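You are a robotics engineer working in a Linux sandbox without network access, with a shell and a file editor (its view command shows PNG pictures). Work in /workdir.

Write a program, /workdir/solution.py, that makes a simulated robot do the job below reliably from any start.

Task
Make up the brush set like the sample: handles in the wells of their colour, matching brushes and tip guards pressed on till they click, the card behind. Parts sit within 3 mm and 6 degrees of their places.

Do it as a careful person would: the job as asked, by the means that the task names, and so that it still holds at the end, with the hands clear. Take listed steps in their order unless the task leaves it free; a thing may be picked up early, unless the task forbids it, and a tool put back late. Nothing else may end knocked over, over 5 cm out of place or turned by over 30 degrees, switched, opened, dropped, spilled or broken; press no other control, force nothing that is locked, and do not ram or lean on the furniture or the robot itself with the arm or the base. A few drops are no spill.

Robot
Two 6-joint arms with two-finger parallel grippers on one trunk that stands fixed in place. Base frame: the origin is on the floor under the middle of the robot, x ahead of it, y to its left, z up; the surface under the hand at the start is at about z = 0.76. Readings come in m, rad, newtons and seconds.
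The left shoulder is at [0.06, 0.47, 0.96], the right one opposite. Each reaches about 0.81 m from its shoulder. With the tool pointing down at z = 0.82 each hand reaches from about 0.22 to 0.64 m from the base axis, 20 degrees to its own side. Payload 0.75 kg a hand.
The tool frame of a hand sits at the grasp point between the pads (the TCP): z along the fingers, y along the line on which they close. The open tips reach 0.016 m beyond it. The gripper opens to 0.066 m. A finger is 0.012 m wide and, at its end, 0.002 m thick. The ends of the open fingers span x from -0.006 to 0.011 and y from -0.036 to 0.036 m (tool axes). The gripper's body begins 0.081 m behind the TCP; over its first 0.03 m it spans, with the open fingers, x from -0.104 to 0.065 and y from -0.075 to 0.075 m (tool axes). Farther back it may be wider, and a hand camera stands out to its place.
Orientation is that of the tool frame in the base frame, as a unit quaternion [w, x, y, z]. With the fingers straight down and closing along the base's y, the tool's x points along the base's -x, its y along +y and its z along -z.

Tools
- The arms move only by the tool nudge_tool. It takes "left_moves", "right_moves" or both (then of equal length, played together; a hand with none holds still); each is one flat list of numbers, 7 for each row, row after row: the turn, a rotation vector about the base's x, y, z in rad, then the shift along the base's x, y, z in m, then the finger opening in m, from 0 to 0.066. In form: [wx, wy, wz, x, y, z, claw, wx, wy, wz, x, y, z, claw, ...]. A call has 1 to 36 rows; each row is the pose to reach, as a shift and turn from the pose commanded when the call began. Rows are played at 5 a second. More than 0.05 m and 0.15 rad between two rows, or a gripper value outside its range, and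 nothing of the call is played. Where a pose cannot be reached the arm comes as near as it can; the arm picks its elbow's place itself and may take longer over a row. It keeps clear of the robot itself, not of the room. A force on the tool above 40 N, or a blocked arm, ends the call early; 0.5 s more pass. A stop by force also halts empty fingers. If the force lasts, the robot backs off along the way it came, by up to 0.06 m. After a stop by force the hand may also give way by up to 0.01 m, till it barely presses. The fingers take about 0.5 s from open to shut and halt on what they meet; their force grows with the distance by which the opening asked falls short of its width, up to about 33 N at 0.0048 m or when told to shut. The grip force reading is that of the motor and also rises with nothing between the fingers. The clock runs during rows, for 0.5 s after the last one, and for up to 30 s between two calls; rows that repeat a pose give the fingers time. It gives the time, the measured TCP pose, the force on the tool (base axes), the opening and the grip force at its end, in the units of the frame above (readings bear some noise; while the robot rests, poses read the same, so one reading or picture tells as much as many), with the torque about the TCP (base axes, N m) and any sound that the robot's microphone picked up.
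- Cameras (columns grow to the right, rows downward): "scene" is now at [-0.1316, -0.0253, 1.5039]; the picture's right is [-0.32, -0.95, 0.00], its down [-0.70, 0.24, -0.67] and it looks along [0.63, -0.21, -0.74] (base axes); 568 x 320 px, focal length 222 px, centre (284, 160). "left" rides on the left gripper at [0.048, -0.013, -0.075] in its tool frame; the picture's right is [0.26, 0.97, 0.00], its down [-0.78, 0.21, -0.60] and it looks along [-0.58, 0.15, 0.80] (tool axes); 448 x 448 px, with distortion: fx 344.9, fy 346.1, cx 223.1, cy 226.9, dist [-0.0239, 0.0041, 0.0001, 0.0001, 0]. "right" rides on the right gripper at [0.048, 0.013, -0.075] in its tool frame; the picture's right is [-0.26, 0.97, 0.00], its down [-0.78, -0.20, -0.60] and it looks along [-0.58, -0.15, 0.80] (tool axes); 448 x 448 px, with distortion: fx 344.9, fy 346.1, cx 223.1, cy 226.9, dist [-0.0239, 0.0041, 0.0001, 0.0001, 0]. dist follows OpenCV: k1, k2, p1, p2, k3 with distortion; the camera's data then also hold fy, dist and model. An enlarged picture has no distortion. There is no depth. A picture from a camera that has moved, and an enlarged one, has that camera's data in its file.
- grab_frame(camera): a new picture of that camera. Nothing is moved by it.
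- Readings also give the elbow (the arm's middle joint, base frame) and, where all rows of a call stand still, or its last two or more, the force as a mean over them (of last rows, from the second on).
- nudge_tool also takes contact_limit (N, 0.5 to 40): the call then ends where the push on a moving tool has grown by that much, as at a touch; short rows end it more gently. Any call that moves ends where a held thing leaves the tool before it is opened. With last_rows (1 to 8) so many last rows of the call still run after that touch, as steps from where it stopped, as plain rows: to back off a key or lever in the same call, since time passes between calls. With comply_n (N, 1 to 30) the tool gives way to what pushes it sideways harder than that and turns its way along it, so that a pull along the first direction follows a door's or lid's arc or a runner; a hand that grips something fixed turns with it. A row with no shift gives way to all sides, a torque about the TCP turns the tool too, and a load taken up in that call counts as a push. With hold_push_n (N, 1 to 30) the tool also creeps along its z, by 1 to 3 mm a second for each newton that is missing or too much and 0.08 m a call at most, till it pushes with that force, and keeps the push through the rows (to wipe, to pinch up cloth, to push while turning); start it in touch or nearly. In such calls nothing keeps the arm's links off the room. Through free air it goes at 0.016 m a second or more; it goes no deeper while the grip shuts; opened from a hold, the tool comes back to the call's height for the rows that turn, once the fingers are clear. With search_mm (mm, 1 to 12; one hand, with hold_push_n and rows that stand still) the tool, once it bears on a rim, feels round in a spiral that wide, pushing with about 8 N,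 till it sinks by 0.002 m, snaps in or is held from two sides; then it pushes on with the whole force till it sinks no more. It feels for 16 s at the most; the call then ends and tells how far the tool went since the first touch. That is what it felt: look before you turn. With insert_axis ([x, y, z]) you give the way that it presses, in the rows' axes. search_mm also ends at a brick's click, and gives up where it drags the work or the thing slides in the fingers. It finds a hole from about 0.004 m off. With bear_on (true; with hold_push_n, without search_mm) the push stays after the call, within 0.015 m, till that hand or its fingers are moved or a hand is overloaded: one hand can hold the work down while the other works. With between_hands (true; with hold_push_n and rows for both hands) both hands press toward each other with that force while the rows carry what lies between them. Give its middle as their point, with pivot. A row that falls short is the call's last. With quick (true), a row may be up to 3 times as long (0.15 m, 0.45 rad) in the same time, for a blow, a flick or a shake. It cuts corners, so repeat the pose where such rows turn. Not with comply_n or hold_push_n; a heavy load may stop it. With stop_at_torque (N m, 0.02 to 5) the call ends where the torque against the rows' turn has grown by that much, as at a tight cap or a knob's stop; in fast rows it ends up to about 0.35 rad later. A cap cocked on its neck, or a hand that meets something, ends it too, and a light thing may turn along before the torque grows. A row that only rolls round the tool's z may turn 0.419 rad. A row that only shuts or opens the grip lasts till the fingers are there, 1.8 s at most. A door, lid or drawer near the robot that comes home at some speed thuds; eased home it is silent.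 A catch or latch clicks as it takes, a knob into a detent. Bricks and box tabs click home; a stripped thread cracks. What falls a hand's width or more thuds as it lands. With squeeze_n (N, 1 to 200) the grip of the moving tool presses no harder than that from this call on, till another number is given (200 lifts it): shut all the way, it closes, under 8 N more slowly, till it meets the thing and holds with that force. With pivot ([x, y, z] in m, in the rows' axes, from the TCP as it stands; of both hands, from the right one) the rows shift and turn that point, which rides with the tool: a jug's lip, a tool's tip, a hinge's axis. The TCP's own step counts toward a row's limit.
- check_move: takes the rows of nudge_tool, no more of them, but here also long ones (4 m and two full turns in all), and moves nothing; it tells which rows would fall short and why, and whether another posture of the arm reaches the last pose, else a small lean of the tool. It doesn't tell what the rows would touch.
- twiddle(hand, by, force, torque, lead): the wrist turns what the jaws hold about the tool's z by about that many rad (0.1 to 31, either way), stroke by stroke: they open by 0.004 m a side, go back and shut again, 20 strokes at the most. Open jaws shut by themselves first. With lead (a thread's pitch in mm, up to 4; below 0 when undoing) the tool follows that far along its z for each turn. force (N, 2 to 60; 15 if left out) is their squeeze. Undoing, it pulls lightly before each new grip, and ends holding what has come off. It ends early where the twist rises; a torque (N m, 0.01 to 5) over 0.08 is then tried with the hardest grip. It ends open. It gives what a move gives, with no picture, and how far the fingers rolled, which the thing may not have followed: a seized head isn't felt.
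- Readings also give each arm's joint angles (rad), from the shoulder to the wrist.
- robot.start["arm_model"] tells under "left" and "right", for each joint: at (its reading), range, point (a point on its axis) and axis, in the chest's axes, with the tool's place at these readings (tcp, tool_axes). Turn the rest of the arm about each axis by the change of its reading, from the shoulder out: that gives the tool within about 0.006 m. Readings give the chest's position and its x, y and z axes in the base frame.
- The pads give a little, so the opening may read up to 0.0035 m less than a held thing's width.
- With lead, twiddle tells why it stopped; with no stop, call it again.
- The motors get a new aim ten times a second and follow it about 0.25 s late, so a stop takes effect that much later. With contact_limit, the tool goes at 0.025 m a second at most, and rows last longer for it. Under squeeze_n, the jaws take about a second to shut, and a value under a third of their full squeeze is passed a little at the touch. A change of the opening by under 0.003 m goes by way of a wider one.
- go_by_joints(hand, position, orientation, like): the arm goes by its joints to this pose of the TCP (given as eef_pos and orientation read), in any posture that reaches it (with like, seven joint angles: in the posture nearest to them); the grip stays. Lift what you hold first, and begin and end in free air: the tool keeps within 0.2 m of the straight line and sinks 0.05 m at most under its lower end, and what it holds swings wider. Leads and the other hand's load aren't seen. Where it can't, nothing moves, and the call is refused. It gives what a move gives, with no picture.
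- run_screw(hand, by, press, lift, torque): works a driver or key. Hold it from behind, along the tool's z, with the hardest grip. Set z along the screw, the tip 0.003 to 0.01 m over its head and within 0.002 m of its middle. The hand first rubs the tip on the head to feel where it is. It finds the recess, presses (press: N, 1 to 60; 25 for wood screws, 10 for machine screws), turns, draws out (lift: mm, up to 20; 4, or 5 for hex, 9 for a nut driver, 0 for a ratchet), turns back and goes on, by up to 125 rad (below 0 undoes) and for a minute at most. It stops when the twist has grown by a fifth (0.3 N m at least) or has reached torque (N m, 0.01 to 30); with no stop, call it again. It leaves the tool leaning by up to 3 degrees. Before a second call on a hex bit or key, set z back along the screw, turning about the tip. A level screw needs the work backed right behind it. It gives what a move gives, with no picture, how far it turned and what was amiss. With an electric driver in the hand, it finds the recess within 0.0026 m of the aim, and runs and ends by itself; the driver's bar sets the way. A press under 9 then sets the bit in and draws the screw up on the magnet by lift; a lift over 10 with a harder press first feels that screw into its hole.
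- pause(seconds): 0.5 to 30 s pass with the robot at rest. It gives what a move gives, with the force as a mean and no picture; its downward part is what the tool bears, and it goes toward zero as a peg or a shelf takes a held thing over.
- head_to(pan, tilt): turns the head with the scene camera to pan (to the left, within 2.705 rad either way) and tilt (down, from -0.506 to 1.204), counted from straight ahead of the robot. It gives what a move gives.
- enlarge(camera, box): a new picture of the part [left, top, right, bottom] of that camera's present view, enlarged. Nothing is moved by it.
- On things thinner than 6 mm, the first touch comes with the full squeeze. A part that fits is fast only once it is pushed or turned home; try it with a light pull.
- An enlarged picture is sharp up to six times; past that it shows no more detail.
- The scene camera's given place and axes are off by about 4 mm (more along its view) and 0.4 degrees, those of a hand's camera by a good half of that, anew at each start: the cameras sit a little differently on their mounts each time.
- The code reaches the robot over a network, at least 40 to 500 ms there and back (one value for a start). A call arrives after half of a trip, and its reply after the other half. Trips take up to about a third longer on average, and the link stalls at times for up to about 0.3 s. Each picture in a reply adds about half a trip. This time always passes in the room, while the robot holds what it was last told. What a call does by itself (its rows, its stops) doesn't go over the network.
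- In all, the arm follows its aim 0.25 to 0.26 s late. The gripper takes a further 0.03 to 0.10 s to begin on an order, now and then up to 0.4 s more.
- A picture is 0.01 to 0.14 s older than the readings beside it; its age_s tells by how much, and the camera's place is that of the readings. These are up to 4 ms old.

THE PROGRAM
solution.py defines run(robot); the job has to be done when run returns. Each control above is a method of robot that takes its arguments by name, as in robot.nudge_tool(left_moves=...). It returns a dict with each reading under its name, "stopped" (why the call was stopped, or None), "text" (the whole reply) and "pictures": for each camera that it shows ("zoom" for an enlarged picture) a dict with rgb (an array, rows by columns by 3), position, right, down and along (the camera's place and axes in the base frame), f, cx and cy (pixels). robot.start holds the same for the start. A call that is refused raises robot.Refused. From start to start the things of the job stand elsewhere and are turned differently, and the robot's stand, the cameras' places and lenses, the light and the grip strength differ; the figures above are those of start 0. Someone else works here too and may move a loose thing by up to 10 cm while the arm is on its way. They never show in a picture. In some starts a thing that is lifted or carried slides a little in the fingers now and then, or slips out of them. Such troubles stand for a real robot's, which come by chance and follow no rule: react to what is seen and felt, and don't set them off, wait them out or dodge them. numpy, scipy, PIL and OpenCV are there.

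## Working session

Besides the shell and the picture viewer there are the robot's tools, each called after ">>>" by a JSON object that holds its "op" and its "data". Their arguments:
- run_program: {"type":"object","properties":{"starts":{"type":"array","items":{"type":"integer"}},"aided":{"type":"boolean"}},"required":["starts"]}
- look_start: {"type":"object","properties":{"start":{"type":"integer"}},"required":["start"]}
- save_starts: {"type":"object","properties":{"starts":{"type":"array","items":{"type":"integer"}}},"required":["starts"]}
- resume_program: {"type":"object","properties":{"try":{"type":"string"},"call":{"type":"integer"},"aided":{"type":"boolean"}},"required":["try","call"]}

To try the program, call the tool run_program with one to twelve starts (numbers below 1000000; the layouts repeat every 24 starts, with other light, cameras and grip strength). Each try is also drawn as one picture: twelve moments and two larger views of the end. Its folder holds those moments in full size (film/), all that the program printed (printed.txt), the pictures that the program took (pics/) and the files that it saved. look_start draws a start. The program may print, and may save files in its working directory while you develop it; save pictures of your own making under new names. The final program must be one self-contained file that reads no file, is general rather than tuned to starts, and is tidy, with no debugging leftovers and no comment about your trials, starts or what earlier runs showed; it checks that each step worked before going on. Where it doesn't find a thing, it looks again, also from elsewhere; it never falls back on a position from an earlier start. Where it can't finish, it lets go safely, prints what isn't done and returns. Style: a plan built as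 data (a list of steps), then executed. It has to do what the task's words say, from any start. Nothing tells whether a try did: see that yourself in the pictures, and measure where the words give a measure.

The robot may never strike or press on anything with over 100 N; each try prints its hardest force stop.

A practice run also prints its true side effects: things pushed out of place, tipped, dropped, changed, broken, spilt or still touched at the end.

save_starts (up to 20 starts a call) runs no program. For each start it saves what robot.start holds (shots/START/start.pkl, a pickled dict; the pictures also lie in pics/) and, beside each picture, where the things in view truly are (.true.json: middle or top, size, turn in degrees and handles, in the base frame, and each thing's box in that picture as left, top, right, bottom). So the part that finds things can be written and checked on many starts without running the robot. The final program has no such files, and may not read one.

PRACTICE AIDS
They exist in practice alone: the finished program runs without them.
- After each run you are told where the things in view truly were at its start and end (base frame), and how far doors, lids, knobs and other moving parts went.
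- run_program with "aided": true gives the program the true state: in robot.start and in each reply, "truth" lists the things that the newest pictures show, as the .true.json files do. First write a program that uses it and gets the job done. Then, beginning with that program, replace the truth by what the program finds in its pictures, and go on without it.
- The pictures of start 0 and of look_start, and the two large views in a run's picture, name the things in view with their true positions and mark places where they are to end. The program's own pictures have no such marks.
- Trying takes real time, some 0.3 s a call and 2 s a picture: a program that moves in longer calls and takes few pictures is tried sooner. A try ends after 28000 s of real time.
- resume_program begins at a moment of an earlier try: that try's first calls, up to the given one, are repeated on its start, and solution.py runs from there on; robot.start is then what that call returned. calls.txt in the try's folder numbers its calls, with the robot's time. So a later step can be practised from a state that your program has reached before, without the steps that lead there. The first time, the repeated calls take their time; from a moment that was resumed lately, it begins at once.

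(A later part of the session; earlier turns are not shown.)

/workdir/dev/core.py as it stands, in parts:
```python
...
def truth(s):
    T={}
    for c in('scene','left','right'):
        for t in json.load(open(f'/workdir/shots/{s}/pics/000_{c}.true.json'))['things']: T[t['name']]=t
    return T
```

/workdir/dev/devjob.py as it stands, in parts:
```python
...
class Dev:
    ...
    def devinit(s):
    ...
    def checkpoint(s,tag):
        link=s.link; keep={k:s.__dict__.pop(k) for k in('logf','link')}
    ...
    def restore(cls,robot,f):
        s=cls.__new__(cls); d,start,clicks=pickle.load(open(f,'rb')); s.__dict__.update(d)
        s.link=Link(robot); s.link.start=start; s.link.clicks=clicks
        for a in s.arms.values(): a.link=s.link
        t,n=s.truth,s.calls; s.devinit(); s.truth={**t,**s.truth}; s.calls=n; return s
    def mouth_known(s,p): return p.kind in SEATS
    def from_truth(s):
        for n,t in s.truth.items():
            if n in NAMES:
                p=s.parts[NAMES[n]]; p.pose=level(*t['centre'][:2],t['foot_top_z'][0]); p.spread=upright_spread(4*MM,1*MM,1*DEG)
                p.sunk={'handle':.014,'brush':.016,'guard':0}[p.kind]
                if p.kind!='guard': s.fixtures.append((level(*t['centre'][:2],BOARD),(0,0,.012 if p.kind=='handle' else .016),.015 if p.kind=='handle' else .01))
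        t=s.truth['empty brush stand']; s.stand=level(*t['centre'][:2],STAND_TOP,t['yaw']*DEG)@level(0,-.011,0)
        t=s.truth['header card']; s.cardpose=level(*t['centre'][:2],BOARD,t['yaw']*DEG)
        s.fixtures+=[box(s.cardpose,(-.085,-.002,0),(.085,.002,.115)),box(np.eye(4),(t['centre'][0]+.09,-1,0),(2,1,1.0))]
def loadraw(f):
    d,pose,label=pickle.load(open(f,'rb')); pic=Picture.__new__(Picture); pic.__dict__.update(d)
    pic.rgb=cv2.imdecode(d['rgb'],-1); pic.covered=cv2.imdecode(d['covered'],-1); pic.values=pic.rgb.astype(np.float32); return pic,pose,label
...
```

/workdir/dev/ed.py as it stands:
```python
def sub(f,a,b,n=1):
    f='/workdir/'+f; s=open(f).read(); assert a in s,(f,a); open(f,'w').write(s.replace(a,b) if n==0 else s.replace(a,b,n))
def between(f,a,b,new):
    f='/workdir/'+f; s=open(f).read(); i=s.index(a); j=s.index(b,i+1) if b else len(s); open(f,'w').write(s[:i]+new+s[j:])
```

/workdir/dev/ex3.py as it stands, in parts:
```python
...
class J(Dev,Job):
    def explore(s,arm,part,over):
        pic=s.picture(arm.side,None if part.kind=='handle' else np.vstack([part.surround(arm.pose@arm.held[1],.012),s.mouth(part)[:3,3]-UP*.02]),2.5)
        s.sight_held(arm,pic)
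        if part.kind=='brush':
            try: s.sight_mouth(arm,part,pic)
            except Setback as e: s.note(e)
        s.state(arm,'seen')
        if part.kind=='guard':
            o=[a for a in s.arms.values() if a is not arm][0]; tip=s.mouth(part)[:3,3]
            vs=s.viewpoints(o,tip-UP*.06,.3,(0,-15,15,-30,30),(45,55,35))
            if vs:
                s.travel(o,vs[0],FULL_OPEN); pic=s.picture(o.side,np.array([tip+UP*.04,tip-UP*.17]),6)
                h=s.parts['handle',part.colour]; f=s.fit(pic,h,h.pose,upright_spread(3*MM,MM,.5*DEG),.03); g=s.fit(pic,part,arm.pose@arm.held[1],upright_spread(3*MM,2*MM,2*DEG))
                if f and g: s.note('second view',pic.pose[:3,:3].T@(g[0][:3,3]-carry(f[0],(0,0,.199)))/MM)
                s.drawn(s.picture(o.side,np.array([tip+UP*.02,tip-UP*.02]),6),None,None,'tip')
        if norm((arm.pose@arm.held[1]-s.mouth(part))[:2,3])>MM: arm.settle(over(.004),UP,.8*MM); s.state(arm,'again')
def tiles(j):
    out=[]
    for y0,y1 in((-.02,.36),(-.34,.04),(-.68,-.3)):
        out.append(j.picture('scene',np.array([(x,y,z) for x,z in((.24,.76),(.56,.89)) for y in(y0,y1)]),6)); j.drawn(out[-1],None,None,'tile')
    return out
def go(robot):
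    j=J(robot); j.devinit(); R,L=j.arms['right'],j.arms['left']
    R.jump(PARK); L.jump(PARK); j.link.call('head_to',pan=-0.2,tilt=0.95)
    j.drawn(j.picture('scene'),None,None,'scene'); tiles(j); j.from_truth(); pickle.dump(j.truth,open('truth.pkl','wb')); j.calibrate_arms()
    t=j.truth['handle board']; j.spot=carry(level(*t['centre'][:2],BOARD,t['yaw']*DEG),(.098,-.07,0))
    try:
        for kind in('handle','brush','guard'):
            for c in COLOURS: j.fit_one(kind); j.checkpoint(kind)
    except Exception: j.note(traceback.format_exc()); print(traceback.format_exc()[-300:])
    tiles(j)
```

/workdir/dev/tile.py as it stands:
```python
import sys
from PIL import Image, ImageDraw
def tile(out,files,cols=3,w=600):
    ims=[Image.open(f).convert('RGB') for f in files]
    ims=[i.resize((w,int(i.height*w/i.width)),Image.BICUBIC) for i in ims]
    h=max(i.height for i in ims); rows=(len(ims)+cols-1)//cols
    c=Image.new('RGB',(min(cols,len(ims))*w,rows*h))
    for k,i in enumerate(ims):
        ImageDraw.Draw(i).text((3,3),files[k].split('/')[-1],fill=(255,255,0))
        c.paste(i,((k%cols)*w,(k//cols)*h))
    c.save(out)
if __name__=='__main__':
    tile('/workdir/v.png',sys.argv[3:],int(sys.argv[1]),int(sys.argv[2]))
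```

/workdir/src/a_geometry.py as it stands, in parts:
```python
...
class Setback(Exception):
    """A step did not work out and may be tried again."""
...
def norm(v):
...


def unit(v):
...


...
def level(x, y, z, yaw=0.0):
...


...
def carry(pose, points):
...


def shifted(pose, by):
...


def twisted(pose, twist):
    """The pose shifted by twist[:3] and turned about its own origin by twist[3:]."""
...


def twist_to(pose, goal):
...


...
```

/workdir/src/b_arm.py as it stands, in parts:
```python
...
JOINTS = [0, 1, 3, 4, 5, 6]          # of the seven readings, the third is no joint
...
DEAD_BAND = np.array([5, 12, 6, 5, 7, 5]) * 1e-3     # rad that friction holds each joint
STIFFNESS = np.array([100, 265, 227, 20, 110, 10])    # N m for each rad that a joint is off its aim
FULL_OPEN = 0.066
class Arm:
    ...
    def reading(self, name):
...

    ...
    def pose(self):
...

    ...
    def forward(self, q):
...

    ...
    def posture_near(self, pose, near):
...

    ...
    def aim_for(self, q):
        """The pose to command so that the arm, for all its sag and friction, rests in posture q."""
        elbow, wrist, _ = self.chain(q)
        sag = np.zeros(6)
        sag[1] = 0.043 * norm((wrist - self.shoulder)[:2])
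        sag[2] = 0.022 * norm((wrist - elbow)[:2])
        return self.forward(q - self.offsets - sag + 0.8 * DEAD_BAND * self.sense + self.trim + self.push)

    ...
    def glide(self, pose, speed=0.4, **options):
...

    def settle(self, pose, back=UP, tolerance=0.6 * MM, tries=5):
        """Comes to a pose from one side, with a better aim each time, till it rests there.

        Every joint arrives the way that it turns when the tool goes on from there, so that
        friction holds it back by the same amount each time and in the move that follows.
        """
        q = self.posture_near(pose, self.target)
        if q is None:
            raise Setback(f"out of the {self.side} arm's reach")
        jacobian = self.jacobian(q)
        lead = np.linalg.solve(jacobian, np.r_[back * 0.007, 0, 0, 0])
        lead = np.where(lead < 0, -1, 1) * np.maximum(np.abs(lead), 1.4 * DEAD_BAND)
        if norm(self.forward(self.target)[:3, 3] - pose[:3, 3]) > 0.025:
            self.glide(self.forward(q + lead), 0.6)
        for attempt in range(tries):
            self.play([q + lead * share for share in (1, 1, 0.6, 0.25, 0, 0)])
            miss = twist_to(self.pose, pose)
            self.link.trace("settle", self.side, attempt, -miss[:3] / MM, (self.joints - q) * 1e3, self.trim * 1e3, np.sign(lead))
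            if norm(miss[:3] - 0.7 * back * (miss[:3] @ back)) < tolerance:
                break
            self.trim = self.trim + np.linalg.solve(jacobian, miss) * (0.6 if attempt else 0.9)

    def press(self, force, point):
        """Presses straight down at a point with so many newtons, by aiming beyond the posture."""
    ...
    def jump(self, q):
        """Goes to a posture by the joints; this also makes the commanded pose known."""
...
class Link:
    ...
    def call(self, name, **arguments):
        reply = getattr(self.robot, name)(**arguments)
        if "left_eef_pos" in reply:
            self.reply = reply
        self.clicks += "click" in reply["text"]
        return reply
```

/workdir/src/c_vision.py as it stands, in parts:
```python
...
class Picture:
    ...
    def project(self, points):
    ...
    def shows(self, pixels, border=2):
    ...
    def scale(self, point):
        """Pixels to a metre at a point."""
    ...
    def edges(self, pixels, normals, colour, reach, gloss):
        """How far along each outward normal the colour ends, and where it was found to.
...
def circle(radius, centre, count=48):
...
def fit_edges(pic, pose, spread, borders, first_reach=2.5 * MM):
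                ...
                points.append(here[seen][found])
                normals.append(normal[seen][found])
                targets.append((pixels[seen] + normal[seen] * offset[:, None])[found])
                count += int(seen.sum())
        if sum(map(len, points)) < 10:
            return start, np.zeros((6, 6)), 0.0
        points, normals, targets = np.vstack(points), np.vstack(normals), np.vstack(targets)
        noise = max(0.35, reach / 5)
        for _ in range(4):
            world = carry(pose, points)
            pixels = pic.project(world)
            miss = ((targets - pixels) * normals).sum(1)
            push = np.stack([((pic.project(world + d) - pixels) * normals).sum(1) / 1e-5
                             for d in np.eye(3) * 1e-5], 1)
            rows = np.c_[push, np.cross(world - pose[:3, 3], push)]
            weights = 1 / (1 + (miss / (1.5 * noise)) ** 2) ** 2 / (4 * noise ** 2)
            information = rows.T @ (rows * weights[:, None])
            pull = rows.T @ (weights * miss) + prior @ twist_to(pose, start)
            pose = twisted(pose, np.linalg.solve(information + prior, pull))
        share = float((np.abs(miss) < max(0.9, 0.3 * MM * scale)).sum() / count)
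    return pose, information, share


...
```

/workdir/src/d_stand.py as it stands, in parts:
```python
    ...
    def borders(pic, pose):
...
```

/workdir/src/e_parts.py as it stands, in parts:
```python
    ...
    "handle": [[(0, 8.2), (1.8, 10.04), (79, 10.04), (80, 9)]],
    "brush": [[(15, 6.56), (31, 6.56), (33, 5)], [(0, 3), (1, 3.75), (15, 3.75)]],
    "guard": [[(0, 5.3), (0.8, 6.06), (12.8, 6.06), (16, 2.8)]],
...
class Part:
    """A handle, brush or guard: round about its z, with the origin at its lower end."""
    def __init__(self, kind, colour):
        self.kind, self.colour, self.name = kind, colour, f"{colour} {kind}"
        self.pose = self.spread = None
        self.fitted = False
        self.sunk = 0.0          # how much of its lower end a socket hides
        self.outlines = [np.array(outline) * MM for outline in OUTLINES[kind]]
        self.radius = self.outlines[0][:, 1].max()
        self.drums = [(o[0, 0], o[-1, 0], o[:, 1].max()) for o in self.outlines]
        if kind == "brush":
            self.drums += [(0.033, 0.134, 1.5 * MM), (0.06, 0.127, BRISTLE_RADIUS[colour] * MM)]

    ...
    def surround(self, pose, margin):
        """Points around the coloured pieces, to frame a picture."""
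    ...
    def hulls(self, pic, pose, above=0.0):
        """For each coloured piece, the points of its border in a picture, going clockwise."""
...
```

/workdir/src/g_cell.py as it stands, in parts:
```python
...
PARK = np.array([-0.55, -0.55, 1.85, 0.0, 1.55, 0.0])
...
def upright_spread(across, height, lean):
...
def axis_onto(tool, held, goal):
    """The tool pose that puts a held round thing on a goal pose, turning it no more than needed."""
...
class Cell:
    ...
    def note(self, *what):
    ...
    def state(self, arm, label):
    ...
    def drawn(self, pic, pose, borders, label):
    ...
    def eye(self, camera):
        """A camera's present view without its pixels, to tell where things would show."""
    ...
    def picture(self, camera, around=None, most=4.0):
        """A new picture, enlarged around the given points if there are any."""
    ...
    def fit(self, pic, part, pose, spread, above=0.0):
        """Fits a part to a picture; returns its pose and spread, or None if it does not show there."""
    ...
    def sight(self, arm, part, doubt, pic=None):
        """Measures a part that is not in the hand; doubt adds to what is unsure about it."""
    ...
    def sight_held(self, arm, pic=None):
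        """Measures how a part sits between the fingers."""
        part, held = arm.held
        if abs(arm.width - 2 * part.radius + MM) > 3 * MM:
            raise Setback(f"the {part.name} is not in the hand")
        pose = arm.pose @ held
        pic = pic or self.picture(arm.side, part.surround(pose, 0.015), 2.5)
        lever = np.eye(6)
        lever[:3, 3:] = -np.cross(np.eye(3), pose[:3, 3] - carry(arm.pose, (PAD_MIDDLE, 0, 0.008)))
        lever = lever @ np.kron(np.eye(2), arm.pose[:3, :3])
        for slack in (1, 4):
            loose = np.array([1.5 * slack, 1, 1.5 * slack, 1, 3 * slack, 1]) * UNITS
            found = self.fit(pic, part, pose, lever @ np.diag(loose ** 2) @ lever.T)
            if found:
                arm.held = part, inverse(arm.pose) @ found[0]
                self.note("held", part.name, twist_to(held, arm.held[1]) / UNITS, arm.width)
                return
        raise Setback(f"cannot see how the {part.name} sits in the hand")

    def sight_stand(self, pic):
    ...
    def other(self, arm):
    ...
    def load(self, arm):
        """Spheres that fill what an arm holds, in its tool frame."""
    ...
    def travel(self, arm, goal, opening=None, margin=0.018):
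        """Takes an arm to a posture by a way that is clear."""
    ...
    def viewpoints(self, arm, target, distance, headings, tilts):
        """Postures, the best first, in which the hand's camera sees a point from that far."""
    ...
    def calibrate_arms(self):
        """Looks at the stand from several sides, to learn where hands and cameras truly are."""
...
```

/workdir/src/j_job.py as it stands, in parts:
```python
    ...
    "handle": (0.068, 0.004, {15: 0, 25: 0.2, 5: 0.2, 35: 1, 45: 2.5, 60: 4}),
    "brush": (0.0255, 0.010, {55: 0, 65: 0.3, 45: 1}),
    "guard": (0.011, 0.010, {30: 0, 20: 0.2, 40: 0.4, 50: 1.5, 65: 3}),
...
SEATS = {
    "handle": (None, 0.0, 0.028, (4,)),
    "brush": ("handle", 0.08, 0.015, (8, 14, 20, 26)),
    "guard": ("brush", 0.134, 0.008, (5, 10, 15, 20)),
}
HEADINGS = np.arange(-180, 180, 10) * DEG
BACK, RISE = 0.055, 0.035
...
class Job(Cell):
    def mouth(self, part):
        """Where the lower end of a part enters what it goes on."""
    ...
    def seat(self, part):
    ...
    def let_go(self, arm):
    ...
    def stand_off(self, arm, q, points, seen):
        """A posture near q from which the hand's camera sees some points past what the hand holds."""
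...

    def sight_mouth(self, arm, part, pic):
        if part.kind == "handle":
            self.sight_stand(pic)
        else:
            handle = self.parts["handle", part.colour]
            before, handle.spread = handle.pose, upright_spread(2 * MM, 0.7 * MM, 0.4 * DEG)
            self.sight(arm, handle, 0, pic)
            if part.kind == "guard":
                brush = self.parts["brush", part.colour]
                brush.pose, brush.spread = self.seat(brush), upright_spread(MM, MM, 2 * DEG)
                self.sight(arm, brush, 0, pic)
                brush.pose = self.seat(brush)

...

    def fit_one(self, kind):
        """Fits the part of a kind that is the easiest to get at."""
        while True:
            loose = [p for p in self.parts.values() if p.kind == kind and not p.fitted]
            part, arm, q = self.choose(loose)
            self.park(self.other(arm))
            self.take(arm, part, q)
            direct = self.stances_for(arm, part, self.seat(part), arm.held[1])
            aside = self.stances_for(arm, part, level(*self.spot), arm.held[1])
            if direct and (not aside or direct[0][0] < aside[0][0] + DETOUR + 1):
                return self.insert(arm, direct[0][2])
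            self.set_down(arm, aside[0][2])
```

View /workdir/v.png

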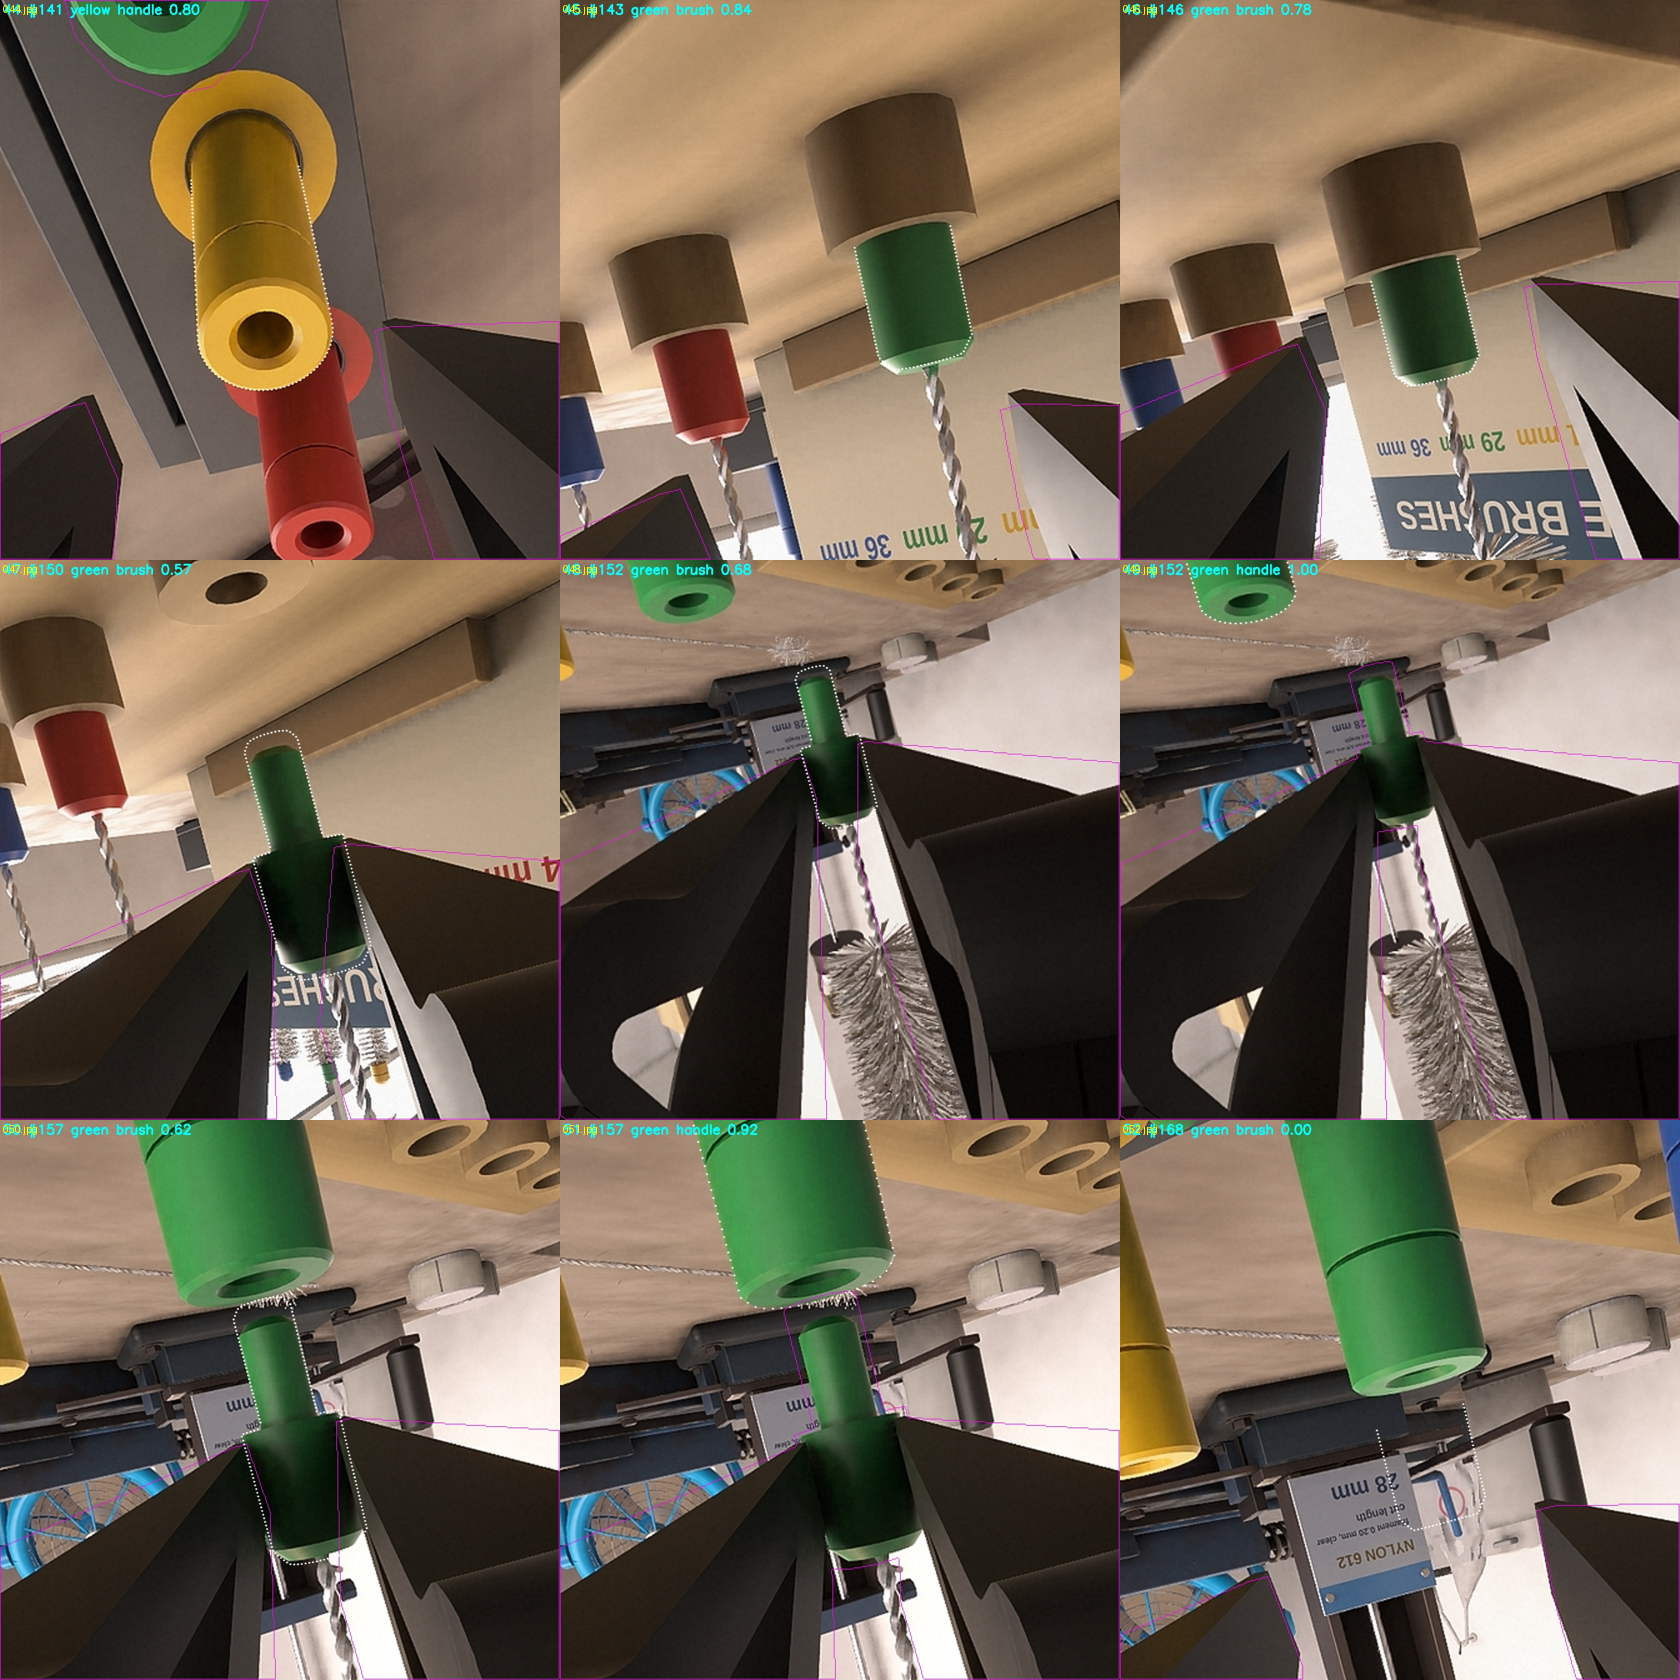

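```bash
cd /workdir; cat > dev/t15.py <<'E'
from ex3 import *
import glob
# joint fit of ferrule shape from pairs of standing views
def mk(x,colour):
    r,top,ch,cr,sh,pr,pl,pc,pcr=x
    OUTLINES['brush']=[[(sh,r),(top-ch,r),(top,r-cr)],[(pl,pr-pcr),(pl+pc,pr),(sh,pr)]]
    return Part('brush',colour)
def targets(pic,pose,part,above,reach):
    out=[]
    for colour,here,there in part.borders(above)(pic,pose):
        px=pic.project(carry(pose,here)); al=pic.project(carry(pose,there))-px
        n=al[:,::-1]*[1,-1]/(np.linalg.norm(al,axis=1,keepdims=True)+1e-9); px=px+al/2; seen=pic.shows(px,4)
        if seen.any():
            o,f=pic.edges(px[seen],n[seen],colour,reach,.7*MM*pic.scale(pose[:3,3])); out.append((px[seen]+n[seen]*o[:,None])[f])
    return np.vstack(out)
def dist(pic,pose,part,T,above):
    d=[]
    for _,h in part.hulls(pic,pose,above):
        h=h.astype(float); e=np.roll(h,-1,0)-h; L=np.linalg.norm(e,axis=1); k=L>1e-3; n=e[k,::-1]*[1,-1]/L[k,None]
        d.append(((T[:,None]-h[k])*n).sum(-1).max(1))
    return np.min(d,0)
groups=[]
for s in(0,3,5,7):
    fs=[loadraw(f) for f in sorted(glob.glob(f'/workdir/runs/012_start{s}/raw/*.pkl'))]
    for i in range(len(fs)-2):
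        if all('brush' in f[2] for f in fs[i:i+2]) and fs[i][1][2,3]<.775 and fs[i+1][1][2,3]<.775: groups.append(fs[i:i+3])
print(len(groups))
for g in groups:
    colour=g[0][2].split()[0]; x=np.array([6.56,33,2,1.56,15,3.6,1.5,1.5,1.0]); P=level(*g[1][1][:2,3],.770); H=g[2][1]
    for reach in(10,6,4,3):
        part=mk(x,colour); T=[targets(f[0],P,part,.016,reach) for f in g[:2]]
        def res(v):
            y=x.copy(); y[:4]=v[:4]; p=mk(y,colour); Q=twisted(P,np.r_[v[4:6]*MM,0,v[6:8]*DEG,0])
            return np.r_[np.concatenate([dist(f[0],Q,p,t,.005+.011) for f,t in zip(g,T)]),v[6:8]*.5]
        v=least_squares(res,np.r_[x[:4],0,0,0,0],loss='soft_l1',f_scale=.5,diff_step=None,x_scale=1,jac=lambda v:np.array([(res(v+d)-res(v-d))/.04 for d in np.eye(8)*.02]).T).x
        x[:4]=v[:4]; P=twisted(P,np.r_[v[4:6]*MM,0,v[6:8]*DEG,0])
    x0=x[:4].copy(); x[:4]=[6.75,32,2,2] if len(sys.argv)>1 else x[:4]
    pic=g[2][0]
    for reach in(14,8,5,3):
        part=mk(x,colour); t=targets(pic,H,part,0,reach)
        def res(v):
            y=x.copy(); y[4:]=v[:5]; return np.r_[dist(pic,twisted(H,np.r_[v[5:8]*MM,v[8:10]*DEG,0]),mk(y,colour),t,0),v[5:]*.3]
        v=least_squares(res,np.r_[x[4:],np.zeros(5)],loss='soft_l1',f_scale=.5,jac=lambda v:np.array([(res(v+d)-res(v-d))/.04 for d in np.eye(10)*.02]).T).x
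        x[4:]=v[:5]; H=twisted(H,np.r_[v[5:8]*MM,v[8:10]*DEG,0])
    print(colour,'r,top,ch,cr',x0.round(2),'shoulder,plug r,foot,chamfer h,r',x[4:].round(2))
E
cd dev; python3 t15.py; python3 -c "
import pickle; t=pickle.load(open('../runs/012_start0/truth.pkl','rb'))
for n in('thin nylon brush','thick nylon brush','red tip guard','red handle'): print(t[n])"
```

```text
6
green r,top,ch,cr [ 6.88 31.2   1.99  1.59] shoulder,plug r,foot,chamfer h,r [ 13.97   3.79 -23.18  24.65   1.78]
{'name': 'thin nylon brush', 'centre': [0.389, -0.394, 0.837], 'size': [0.014, 0.014, 0.134], 'yaw': -82.0, 'tilt': 0, 'foot_top_z': [0.77, 0.904]}
{'name': 'thick nylon brush', 'centre': [0.396, -0.448, 0.837], 'size': [0.035, 0.035, 0.134], 'yaw': -82.0, 'tilt': 0, 'foot_top_z': [0.77, 0.904]}
{'name': 'red tip guard', 'centre': [0.365, 0.065, 0.777], 'size': [0.012, 0.012, 0.016], 'yaw': 93.0, 'tilt': 0, 'foot_top_z': [0.769, 0.785]}
{'name': 'red handle', 'centre': [0.454, 0.103, 0.809], 'size': [0.02, 0.02, 0.08], 'yaw': -90.0, 'tilt': 0, 'foot_top_z': [0.769, 0.849]}Traceback (most recent call last):
  File "/workdir/dev/t15.py", line 40, in <module>
    part=mk(x,colour); t=targets(pic,H,part,0,reach)
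                         ~~~~~~~^^^^^^^^^^^^^^^^^^^^
  File "/workdir/dev/t15.py", line 10, in targets
    for colour,here,there in part.borders(above)(pic,pose):
                             ~~~~~~~~~~~~~~~~~~~^^^^^^^^^^
  File "/workdir/src/e_parts.py", line 60, in borders
    hulls, out = self.hulls(pic, pose, above), []
                 ~~~~~~~~~~^^^^^^^^^^^^^^^^^^
  File "/workdir/src/e_parts.py", line 53, in hulls
    pixels = pic.project(carry(pose, points)).astype(np.float32)
                         ~~~~~^^^^^^^^^^^^^^
  File "/workdir/src/a_geometry.py", line 81, in carry
    return np.asarray(points, float) @ pose[:3, :3].T + pose[:3, 3]
                                       ~~~~^^^^^^^^
TypeError: 'NoneType' object is not subscriptable
```

```bash
cd /workdir/dev; python3 - <<'E'
from ed import *
sub('dev/t15.py',"x=np.array([6.56,33,2,1.56,15,3.6,1.5,1.5,1.0])","x=np.array([6.8,32,2,1.6,14,3.6,1,1.5,1.0])")
sub('dev/t15.py',"v[5:]*.3]","v[5:]*.3,(v[:5]-[14,3.6,1,1.5,1])*.3]")
sub('dev/t15.py',"    pic=g[2][0]\n","    pic=g[2][0]\n    if H is None: print(x0); continue\n")
sub('dev/t15.py',"for reach in(14,8,5,3):","for reach in(14,10,8,5,3):")
sub('dev/t15.py',"x[4:].round(2))","""x[4:].round(2))
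    im=cv2.resize((255*(pic.values/255)**.6).astype(np.uint8),None,fx=3,fy=3,interpolation=cv2.INTER_CUBIC)
    for _,a,b in mk(x,colour).borders()(pic,H):
        for p in (pic.project(carry(H,a))+.5)*3-.5: cv2.circle(im,(int(p[0]*16),int(p[1]*16)),16,(255,255,255),-1,cv2.LINE_AA,4)
    c=(pic.project(carry(H,(0,0,.016)))*3).astype(int); N=globals().get('N',0)+1
    cv2.imwrite(f'/tmp/h{N}.png',im[max(c[1]-380,0):c[1]+380,max(c[0]-250,0):c[0]+250,::-1])""")
E
python3 t15.py; python3 tile.py 3 500 /tmp/h[123].png
```

```text
6
green r,top,ch,cr [ 6.9  31.2   1.87  1.5 ] shoulder,plug r,foot,chamfer h,r [13.8   3.84 -0.01  1.43  1.57]
[ 7.1453 30.3995  1.8933  2.0655]
blue r,top,ch,cr [ 6.84 32.6   1.8   1.86] shoulder,plug r,foot,chamfer h,r [14.61  3.87  0.88  1.3   1.46]
green r,top,ch,cr [ 6.03 30.54  1.21  1.24] shoulder,plug r,foot,chamfer h,r [15.91  3.34  2.55  1.5  -0.19]Traceback (most recent call last):
  File "/workdir/dev/t15.py", line 35, in <module>
    v=least_squares(res,np.r_[x[:4],0,0,0,0],loss='soft_l1',f_scale=.5,diff_step=None,x_scale=1,jac=lambda v:np.array([(res(v+d)-res(v-d))/.04 for d in np.eye(8)*.02]).T).x
      ~~~~~~~~~~~~~^^^^^^^^^^^^^^^^^^^^^^^^^^^^^^^^^^^^^^^^^^^^^^^^^^^^^^^^^^^^^^^^^^^^^^^^^^^^^^^^^^^^^^^^^^^^^^^^^^^^^^^^^^^^^^^^^^^^^^^^^^^^^^^^^^^^^^^^^^^^^^^^^^^^^^^
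    return func(*args, **kwargs)
    result = trf(vector_fun.fun, vector_fun.jac, x0, f0, J0, lb, ub, ftol, xtol,
                 gtol, max_nfev, x_scale, loss_function, tr_solver,
                 tr_options.copy(), verbose, callback=callback_wrapped)
    return trf_no_bounds(
        fun, jac, x0, f0, J0, ftol, xtol, gtol, max_nfev, x_scale,
        loss_function, tr_solver, tr_options, verbose, callback=callback)
    f_new = fun(x_new)
    self._update_fun()
    ~~~~~~~~~~~~~~~~^^
    self.f = self.fun_wrapped(xp_copy(self.x))
             ~~~~~~~~~~~~~~~~^^^^^^^^^^^^^^^^^
    return np.atleast_1d(self.fun(x))
                         ~~~~~~~~^^^
    return self.f(x, *self.args, **self.kwargs)
           ~~~~~~^^^^^^^^^^^^^^^^^^^^^^^^^^^^^^
  File "/workdir/dev/t15.py", line 34, in res
    return np.r_[np.concatenate([dist(f[0],Q,p,t,.005+.011) for f,t in zip(g,T)]),v[6:8]*.5]
                                 ~~~~^^^^^^^^^^^^^^^^^^^^^^
  File "/workdir/dev/t15.py", line 21, in dist
    return np.min(d,0)
           ~~~~~~^^^^^
    return _wrapreduction(a, np.minimum, 'min', axis, None, out,
                          keepdims=keepdims, initial=initial, where=where)
    return ufunc.reduce(obj, axis, dtype, out, **passkwargs)
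           ~~~~~~~~~~~~^^^^^^^^^^^^^^^^^^^^^^^^^^^^^^^^^^^^^
ValueError: zero-size array to reduction operation minimum which has no identity
```

View /workdir/v.png

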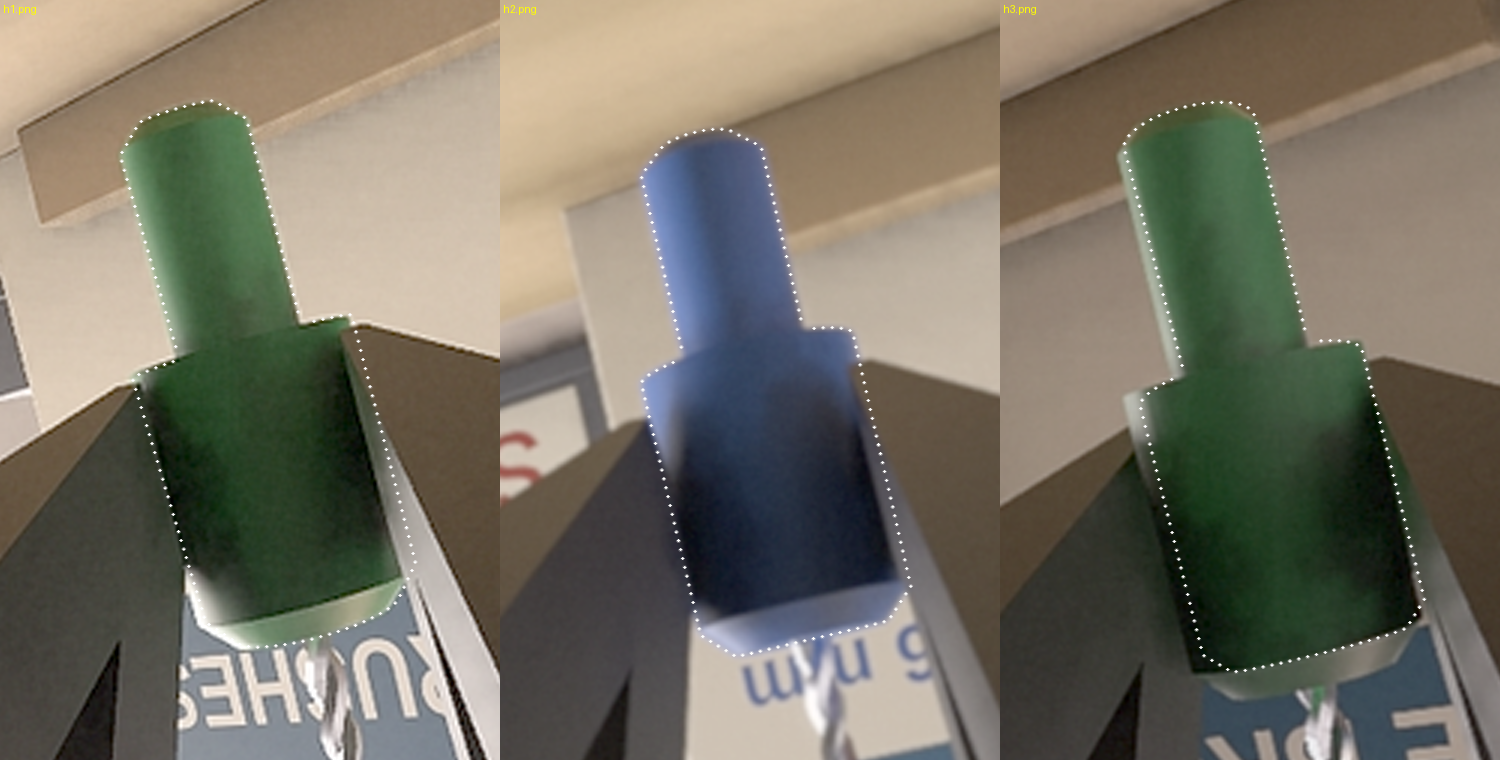

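```bash
cd /workdir; sed -n '/plan .* brush/,$p' runs/012_start3/log.txt | grep -v "^ *File\|^    \|view " | cut -c1-170 | head -14; python3 - <<'E'
import re,glob,numpy as np
np.set_printoptions(linewidth=200,suppress=True,precision=2)
for side in('left','right'):
    R={}
    for f in glob.glob('/workdir/runs/012*/log.txt'):
        for l in open(f):
            w=l.split()
            if len(w)>5 and w[2]=='settle' and w[3]==side:
                R.setdefault(int(w[4]),[]).append(np.r_[eval(w[5]),eval(w[6]),eval(w[7]),eval(w[8])])
    for k in sorted(R):
        a=np.array(R[k]); print(side,k,len(a),'xyz rms',np.sqrt((a[:,:3]**2).mean(0)),'joint rms',np.sqrt((a[:,3:9]**2).mean(0)),'mean*lead',(a[:,3:9]*a[:,15:21]).mean(0),'mean',a[:,3:9].mean(0))
E
grep -h "settle left" runs/012_start0/log.txt | cut -c14-130 | sed -n 3,14p
```

```text
 272.3 #163 plan blue brush right 1.713 [0.5,0.4,2.7,0.5,-0.9,-0.0]
 281.4 #165 sight blue brush [0.3859,-0.3831,0.7703] [-4.1,3.9,0.3,0.1,-0.2,0.0]
 284.7 #167 settle right 0 [-1.0,-1.2,-1.2] [-0.1,1.3,-1.4,6.7,5.6,-1.8] [0.0,0.0,0.0,0.0,0.0,0.0] [1.0,-1.0,1.0,1.0,1.0,-1.0]
 286.6 #168 settle right 1 [-0.1,-0.7,-0.1] [-7.1,2.3,2.6,-11.3,-3.4,3.2] [-0.4,-0.7,-0.9,-6.3,-4.0,1.4] [1.0,-1.0,1.0,1.0,1.0,-1.0]
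 286.6 #169 sight blue brush [0.3871,-0.3822,0.7693] [1.1,0.9,-1.0,0.2,-0.2,0.3]
 288.3 #170   at err [-0.3,0.2,-2.2,0.0,0.1,-0.0] w31.5 F [-2.5,-0.2,4.4] 
 289.7 #171   shut err [0.3,0.2,-2.5,-0.0,-0.1,0.1] w0.0 F [-1.9,-1.1,3.7] 
 291.8 #172   up err [1.3,-0.5,-0.8,0.2,0.3,0.1] w0.0 F [2.8,2.5,-6.3] 
 291.8 #172 Traceback (most recent call last):
core.Setback: the blue brush is not in the hand

left 0 17 xyz rms [1.1  0.74 2.03] joint rms [2.47 4.59 3.48 5.34 4.04 5.13] mean*lead [-1.98  3.26  0.31 -0.17 -1.52 -2.45] mean [-0.26 -3.26  2.08 -0.09 -1.52 -0.93]
left 1 14 xyz rms [1.05 0.9  1.69] joint rms [1.58 3.39 6.61 4.02 5.12 3.71] mean*lead [-0.5  -1.34  1.25  1.42  2.01 -0.12] mean [ 0.19  1.34 -4.04 -1.71  2.01 -0.69]
left 2 8 xyz rms [0.99 0.63 1.48] joint rms [1.74 3.75 5.16 3.83 4.32 3.89] mean*lead [ 1.19 -1.99  1.2   2.21 -0.03  0.51] mean [-0.06  1.99 -0.93 -0.29 -0.03 -1.49]
left 3 4 xyz rms [1.12 0.93 2.79] joint rms [1.71 3.86 7.44 1.58 5.63 2.91] mean*lead [ 0.38  0.03 -4.02 -0.02 -4.4  -0.85] mean [ 0.38 -0.03  4.02  0.02 -4.4  -0.85]
left 4 4 xyz rms [0.9  1.28 1.68] joint rms [2.35 1.42 6.71 2.81 5.84 1.82] mean*lead [ 1.38 -0.98  5.72  2.73  5.1   1.65] mean [ 1.38  0.98 -5.72 -2.73  5.1   1.65]
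right 0 40 xyz rms [0.85 0.95 2.03] joint rms [2.01 4.11 3.51 4.25 4.58 5.57] mean*lead [-0.56  2.07  1.49  0.03 -1.41 -1.38] mean [-0.27 -2.07  0.12  0.94  1.23 -0.79]
right 1 29 xyz rms [0.61 0.74 1.04] joint rms [2.56 3.32 3.94 5.59 3.67 4.71] mean*lead [ 0.46 -1.58 -0.22  0.22 -0.02  0.87] mean [ 0.44  1.58 -1.84  1.72  0.16 -2.32]
right 2 13 xyz rms [0.78 0.93 1.53] joint rms [2.48 3.37 4.53 4.7  4.5  4.49] mean*lead [-0.12 -2.03  0.62  0.72  1.45  0.51] mean [-0.6   2.03 -2.55  1.84  2.08 -2.49]
right 3 7 xyz rms [0.95 0.79 0.93] joint rms [1.61 2.62 4.65 3.79 3.33 4.75] mean*lead [-0.3   0.34  0.56 -0.11  2.59  1.  ] mean [ 1.41 -0.34 -0.56 -0.97  1.19 -0.94]
right 4 6 xyz rms [0.89 0.74 0.88] joint rms [1.59 2.44 3.38 5.56 3.87 5.92] mean*lead [ 0.65 -2.02  2.65 -0.05  1.87  2.13] mean [-0.02  2.02 -2.65  3.95  1.87 -5.4 ]
ttle left 2 [-0.5,0.7,-0.1] [-2.0,-3.0,5.2,2.2,-5.1,-6.3] [-2.4,1.6,1.4,5.6,-3.8,-2.5] [-1.0,-1.0,1.0,-1.0,1.0,1.0]
ttle left 0 [0.7,0.9,2.1] [-2.6,-4.2,3.7,0.8,-1.7,-6.5] [0.0,0.0,0.0,0.0,0.0,0.0] [1.0,-1.0,-1.0,-1.0,1.0,1.0]
ttle left 1 [0.3,0.6,1.5] [0.4,-6.2,6.7,-4.2,-4.7,2.5] [1.9,5.6,-4.9,-1.6,1.6,4.3] [1.0,-1.0,-1.0,-1.0,1.0,1.0]
ettle left 0 [-0.5,1.8,0.0] [-1.1,-2.4,3.1,-3.7,3.2,6.4] [0.0,0.0,0.0,0.0,0.0,0.0] [1.0,-1.0,1.0,1.0,1.0,-1.0]
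ettle left 1 [0.6,1.0,0.0] [-1.1,0.6,0.1,-1.7,1.2,-4.6] [1.8,2.5,-3.8,1.9,-0.8,-6.3] [1.0,-1.0,1.0,1.0,1.0,-1.0]
```

```bash
cd /workdir/dev
python3 - <<'E'
from ed import *
sub('src/e_parts.py','[[(15, 6.56), (31, 6.56), (33, 5)], [(0, 3), (1, 3.75), (15, 3.75)]]','[[(14, 6.97), (30, 6.97), (32, 5)], [(0, 2.4), (1.5, 3.88), (14, 3.88)]]')
sub('src/e_parts.py','(0.033, 0.134','(0.032, 0.134')
sub('src/b_arm.py','"click" in reply["text"]','any(f"heard: {sound}" in reply["text"] for sound in ("snap", "click"))')
sub('src/b_arm.py','(0.6 if attempt else 0.9)','max(0.3, 0.6 / (attempt + 1))')
sub('src/b_arm.py','0.8 * DEAD_BAND * self.sense','LAG * self.sense')
sub('src/b_arm.py','STIFFNESS =','LAG = np.array([3.5, 12, 5.5, 4, 4.5, 3]) * 1e-3      # rad that it stops short of its aim\nSTIFFNESS =')
between('src/c_vision.py','        for _ in range(4):\n            world','        share = float','''        swell, unsure = 0.0, 0.3 + 0.06 * MM * scale       # blur and gloss shift all edges alike
        for _ in range(4):
            world = carry(pose, points)
            pixels = pic.project(world)
            miss = ((targets - pixels) * normals).sum(1)
            push = np.stack([((pic.project(world + d) - pixels) * normals).sum(1) / 1e-5
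                             for d in np.eye(3) * 1e-5], 1)
            rows = np.c_[push, np.cross(world - pose[:3, 3], push)]
            weights = 1 / (1 + ((miss - swell) / (1.5 * noise)) ** 2) ** 2 / (4 * noise ** 2)
            total, alike = weights.sum() + unsure ** -2, weights @ rows
            swell = weights @ miss / total
            information = rows.T @ (rows * weights[:, None]) - np.outer(alike, alike) / total
            pull = rows.T @ (weights * (miss - swell)) + prior @ twist_to(pose, start)
            pose = twisted(pose, np.linalg.solve(information + prior, pull))
''')
sub('src/g_cell.py','''            loose = np.array([1.5 * slack, 1, 1.5 * slack, 1, 3 * slack, 1]) * UNITS
            found = self.fit(pic, part, pose, lever @ np.diag(loose ** 2) @ lever.T)''','''            loose = np.array([0.5 * slack, 1, 0.5 * slack, 1, 2 * slack, 1]) * UNITS
            slide = np.r_[pose[:3, 2], 0, 0, 0] * 2 * slack * MM
            found = self.fit(pic, part, pose, lever @ np.diag(loose ** 2) @ lever.T + np.outer(slide, slide))''')
sub('src/g_cell.py','for slack in (1, 4):','for slack in (1, 5):')
sub('src/j_job.py','"brush": (0.0255, 0.010, {55: 0, 65: 0.3, 45: 1})','"brush": (0.028, 0.007, {60: 0, 52: 0.5, 68: 0.7})')
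sub('src/j_job.py','("handle", 0.08, 0.015, (8, 14, 20, 26))','("handle", 0.08, 0.014, (5, 9, 13, 17))')
sub('src/j_job.py','(5, 10, 15, 20)','(3, 6, 9, 13, 17)')
between('src/j_job.py','    def sight_mouth','    def fit_one','''    def sight_mouth(self, arm, part, pic, doubt):
        if part.kind == "handle":
            self.sight_stand(pic)
        else:
            handle = self.parts["handle", part.colour]
            self.sight(arm, handle, upright_spread(doubt, doubt / 3, 0.1 * DEG), pic)
            if part.kind == "guard":
                brush = self.parts["brush", part.colour]
                brush.pose, brush.spread = self.seat(brush), upright_spread(MM, MM, 2 * DEG)
                self.sight(arm, brush, 0, pic)
                brush.pose = self.seat(brush)

    def sunk(self, arm):
        """How far the held part has gone into its mouth."""
        part, held = arm.held
        return (self.mouth(part) - arm.pose @ held)[2, 3]

    def enter(self, arm, over):
        """Lowers the held part by steps; tells whether it goes in rather than bears on the rim."""
        entry = ENTRY[arm.held[0].kind]
        for depth in entry + np.array([0, 3, 6]) * MM:
            arm.glide(over(-depth), 0.1)
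            self.state(arm, "enter")
            if self.sunk(arm) > entry:
                return True
            if self.sunk(arm) < depth - 3.5 * MM and arm.reading("contact_force")[2] > 5:
                break
        return False

    def insert(self, arm, q):
        part = arm.held[0]
        tool, depth = arm.forward(q), SEATS[part.kind][2]
        ahead, aim = unit((tool[:3, 2] - tool[:3, 0]) * [1, 1, 0]), 0.0

        def over(gap):
            return axis_onto(tool, arm.held[1], shifted(self.mouth(part), UP * gap + ahead * aim))

        def look(doubt):
            pic = self.picture(arm.side)
            self.sight_held(arm, pic)
            self.sight_mouth(arm, part, pic, doubt)

        hover = arm.posture_near(over(0.02), q)
        own = [p for p in self.parts.values() if p.colour == part.colour and p.fitted]
        if part.kind == "handle":
            wanted = carry(self.mouth(part), circle(0.02, (0, 0, 0), 12))
        else:
            wanted = carry(own[0].pose, np.vstack([circle(0.013, (0, 0, z), 6) for z in (0.05, 0.08, 0.09)]))
            own[0].spread = upright_spread(MM, MM, 0.4 * DEG)
        self.travel(arm, self.stand_off(arm, hover, wanted, own))
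        look(2 * MM)
        self.travel(arm, arm.posture_near(over(0.012), q))
        for aim in np.array([0, 0, 1.3, -1.3, 2.6, -2.6]) * MM:
            if part.kind == "brush":
                look(0.4 * MM)
            arm.settle(over(0.0035), UP, 0.8 * MM, 7)
            self.state(arm, "over")
            self.explore(arm, part, over)
            if self.enter(arm, over):
                break
            self.drawn(self.picture(arm.side), None, None, "blocked")
            arm.glide(over(0.014), 0.3)
            self.sight_held(arm)
        else:
            raise Setback(f"the {part.name} does not go in")
        if depth - self.sunk(arm) > 3 * MM:
            arm.glide(over(-depth), 0.15)
            self.state(arm, "down")
        clicks = self.link.clicks
        for force in SEATS[part.kind][3]:
            arm.press(force, self.seat(part)[:3, 3])
            self.state(arm, f"press {force}")
            if self.link.clicks > clicks:
                break
        arm.press(0, self.seat(part)[:3, 3])
        self.state(arm, "eased")
        self.let_go(arm)
        part.fitted, part.sunk = True, depth + 2 * MM if part.kind == "handle" else depth if part.kind == "brush" else 0.0
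        self.sight(arm, part, 0)
        self.note("fitted", part.name, twist_to(self.seat(part), part.pose) / UNITS)

''')
sub('src/j_job.py','HEADINGS =','ENTRY = {"handle": 0.006, "brush": 0.0055, "guard": 0.004}\nHEADINGS =')
sub('dev/devjob.py','''        t,n=s.truth,s.calls;''','''        for k,p in s.parts.items():
            new=Part(*k); p.outlines,p.radius,p.drums=new.outlines,new.radius,new.drums
        t,n=s.truth,s.calls;''')
sub('dev/devjob.py','def loadraw','''def find_checkpoint(robot):
    import re
    for f in sorted(glob.glob('/workdir/runs/*/ck_*.pkl'),reverse=True):
        n=int(re.findall(r'ck_(\\d+)',f)[0])
        try: T=[float(l.split()[0]) for l in open(os.path.dirname(f)+'/log.txt') if f'#{n} CHECKPOINT' in l]
        except OSError: continue
        if T and abs(T[0]-robot.start['time_s'])<.15:
            d=pickle.load(open(f,'rb'))[0]
            if all(abs(a.target-a.offsets-np.array(robot.start[a.side+'_joint angles'])[JOINTS]).max()<.05 for a in d['arms'].values()): return f
def loadraw''')
between('dev/ex3.py','    def explore','def tiles','''    def explore(s,arm,part,over):
        if part.kind=='handle': return
        s.drawn(s.picture(arm.side,np.vstack([part.surround(arm.pose@arm.held[1],.012),s.mouth(part)[:3,3]-UP*.02]),2.5),None,None,'over')
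        if part.kind=='guard':
            o=s.other(arm); tip=s.mouth(part)[:3,3]
            if norm(o.target-PARK)<.2:
                vs=s.viewpoints(o,tip-UP*.06,.3,(0,-15,15,-30,30),(45,55,35))
                if not vs: return
                s.travel(o,vs[0],FULL_OPEN)
            pic=s.picture(o.side,np.array([tip+UP*.04,tip-UP*.17]),6)
            h=s.parts['handle',part.colour]; f=s.fit(pic,h,h.pose,upright_spread(3*MM,MM,.5*DEG),.03); g=s.fit(pic,part,arm.pose@arm.held[1],upright_spread(3*MM,2*MM,2*DEG))
            if f and g: s.note('second view',pic.pose[:3,:3].T@(g[0][:3,3]-carry(f[0],(0,0,.2)))/MM)
            s.drawn(s.picture(o.side,np.array([tip+UP*.02,tip-UP*.02]),6),None,None,'tip')
''')
between('dev/ex3.py','def go(robot)',None,'''def go(robot):
    if robot.start['time_s']>1: j=J.restore(robot,find_checkpoint(robot))
    else:
        j=J(robot); j.devinit(); R,L=j.arms['right'],j.arms['left']
        R.jump(PARK); L.jump(PARK); j.link.call('head_to',pan=-0.2,tilt=0.95)
        j.drawn(j.picture('scene'),None,None,'scene'); tiles(j); j.from_truth(); pickle.dump(j.truth,open('truth.pkl','wb')); j.calibrate_arms()
        t=j.truth['handle board']; j.spot=carry(level(*t['centre'][:2],BOARD,t['yaw']*DEG),(.098,-.07,0))
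    try:
        for kind in('handle','brush','guard'):
            while any(p.kind==kind and not p.fitted for p in j.parts.values()): j.fit_one(kind); j.checkpoint(kind)
    except Exception: j.note(traceback.format_exc()); print(traceback.format_exc()[-100:])
    tiles(j)
''')
sub('dev/devjob.py',"'brush':.016","'brush':.015")
E
python3 refit.py /tmp/a.pkl; python3 - <<'E'
from ex3 import *
b,a=(pickle.load(open(f'/tmp/{n}.pkl','rb')) for n in 'ab')
d=np.array([b[k][1]-a[k][1] for k in a]); print(len(d),np.percentile(d,[0,5,25,50,75,95,100]), np.percentile([norm(a[k][2][:3,3]-b[k][2][:3,3])/MM for k in a],[50,90,100]))
E
cd ..; grep -H "CHECKPOINT handle" runs/012*/log.txt | awk 'NR%4==0'
```

```text
145 [-0.0432 -0.0104  0.      0.      0.      0.017   0.0651] [0.116  0.5055 1.0513]
runs/012_start0/log.txt: 229.8 #141 CHECKPOINT handle
runs/012_start3/log.txt: 272.3 #163 CHECKPOINT handle
runs/012_start5/log.txt: 218.8 #141 CHECKPOINT handle
runs/012_start7/log.txt: 251.2 #151 CHECKPOINT handle
```

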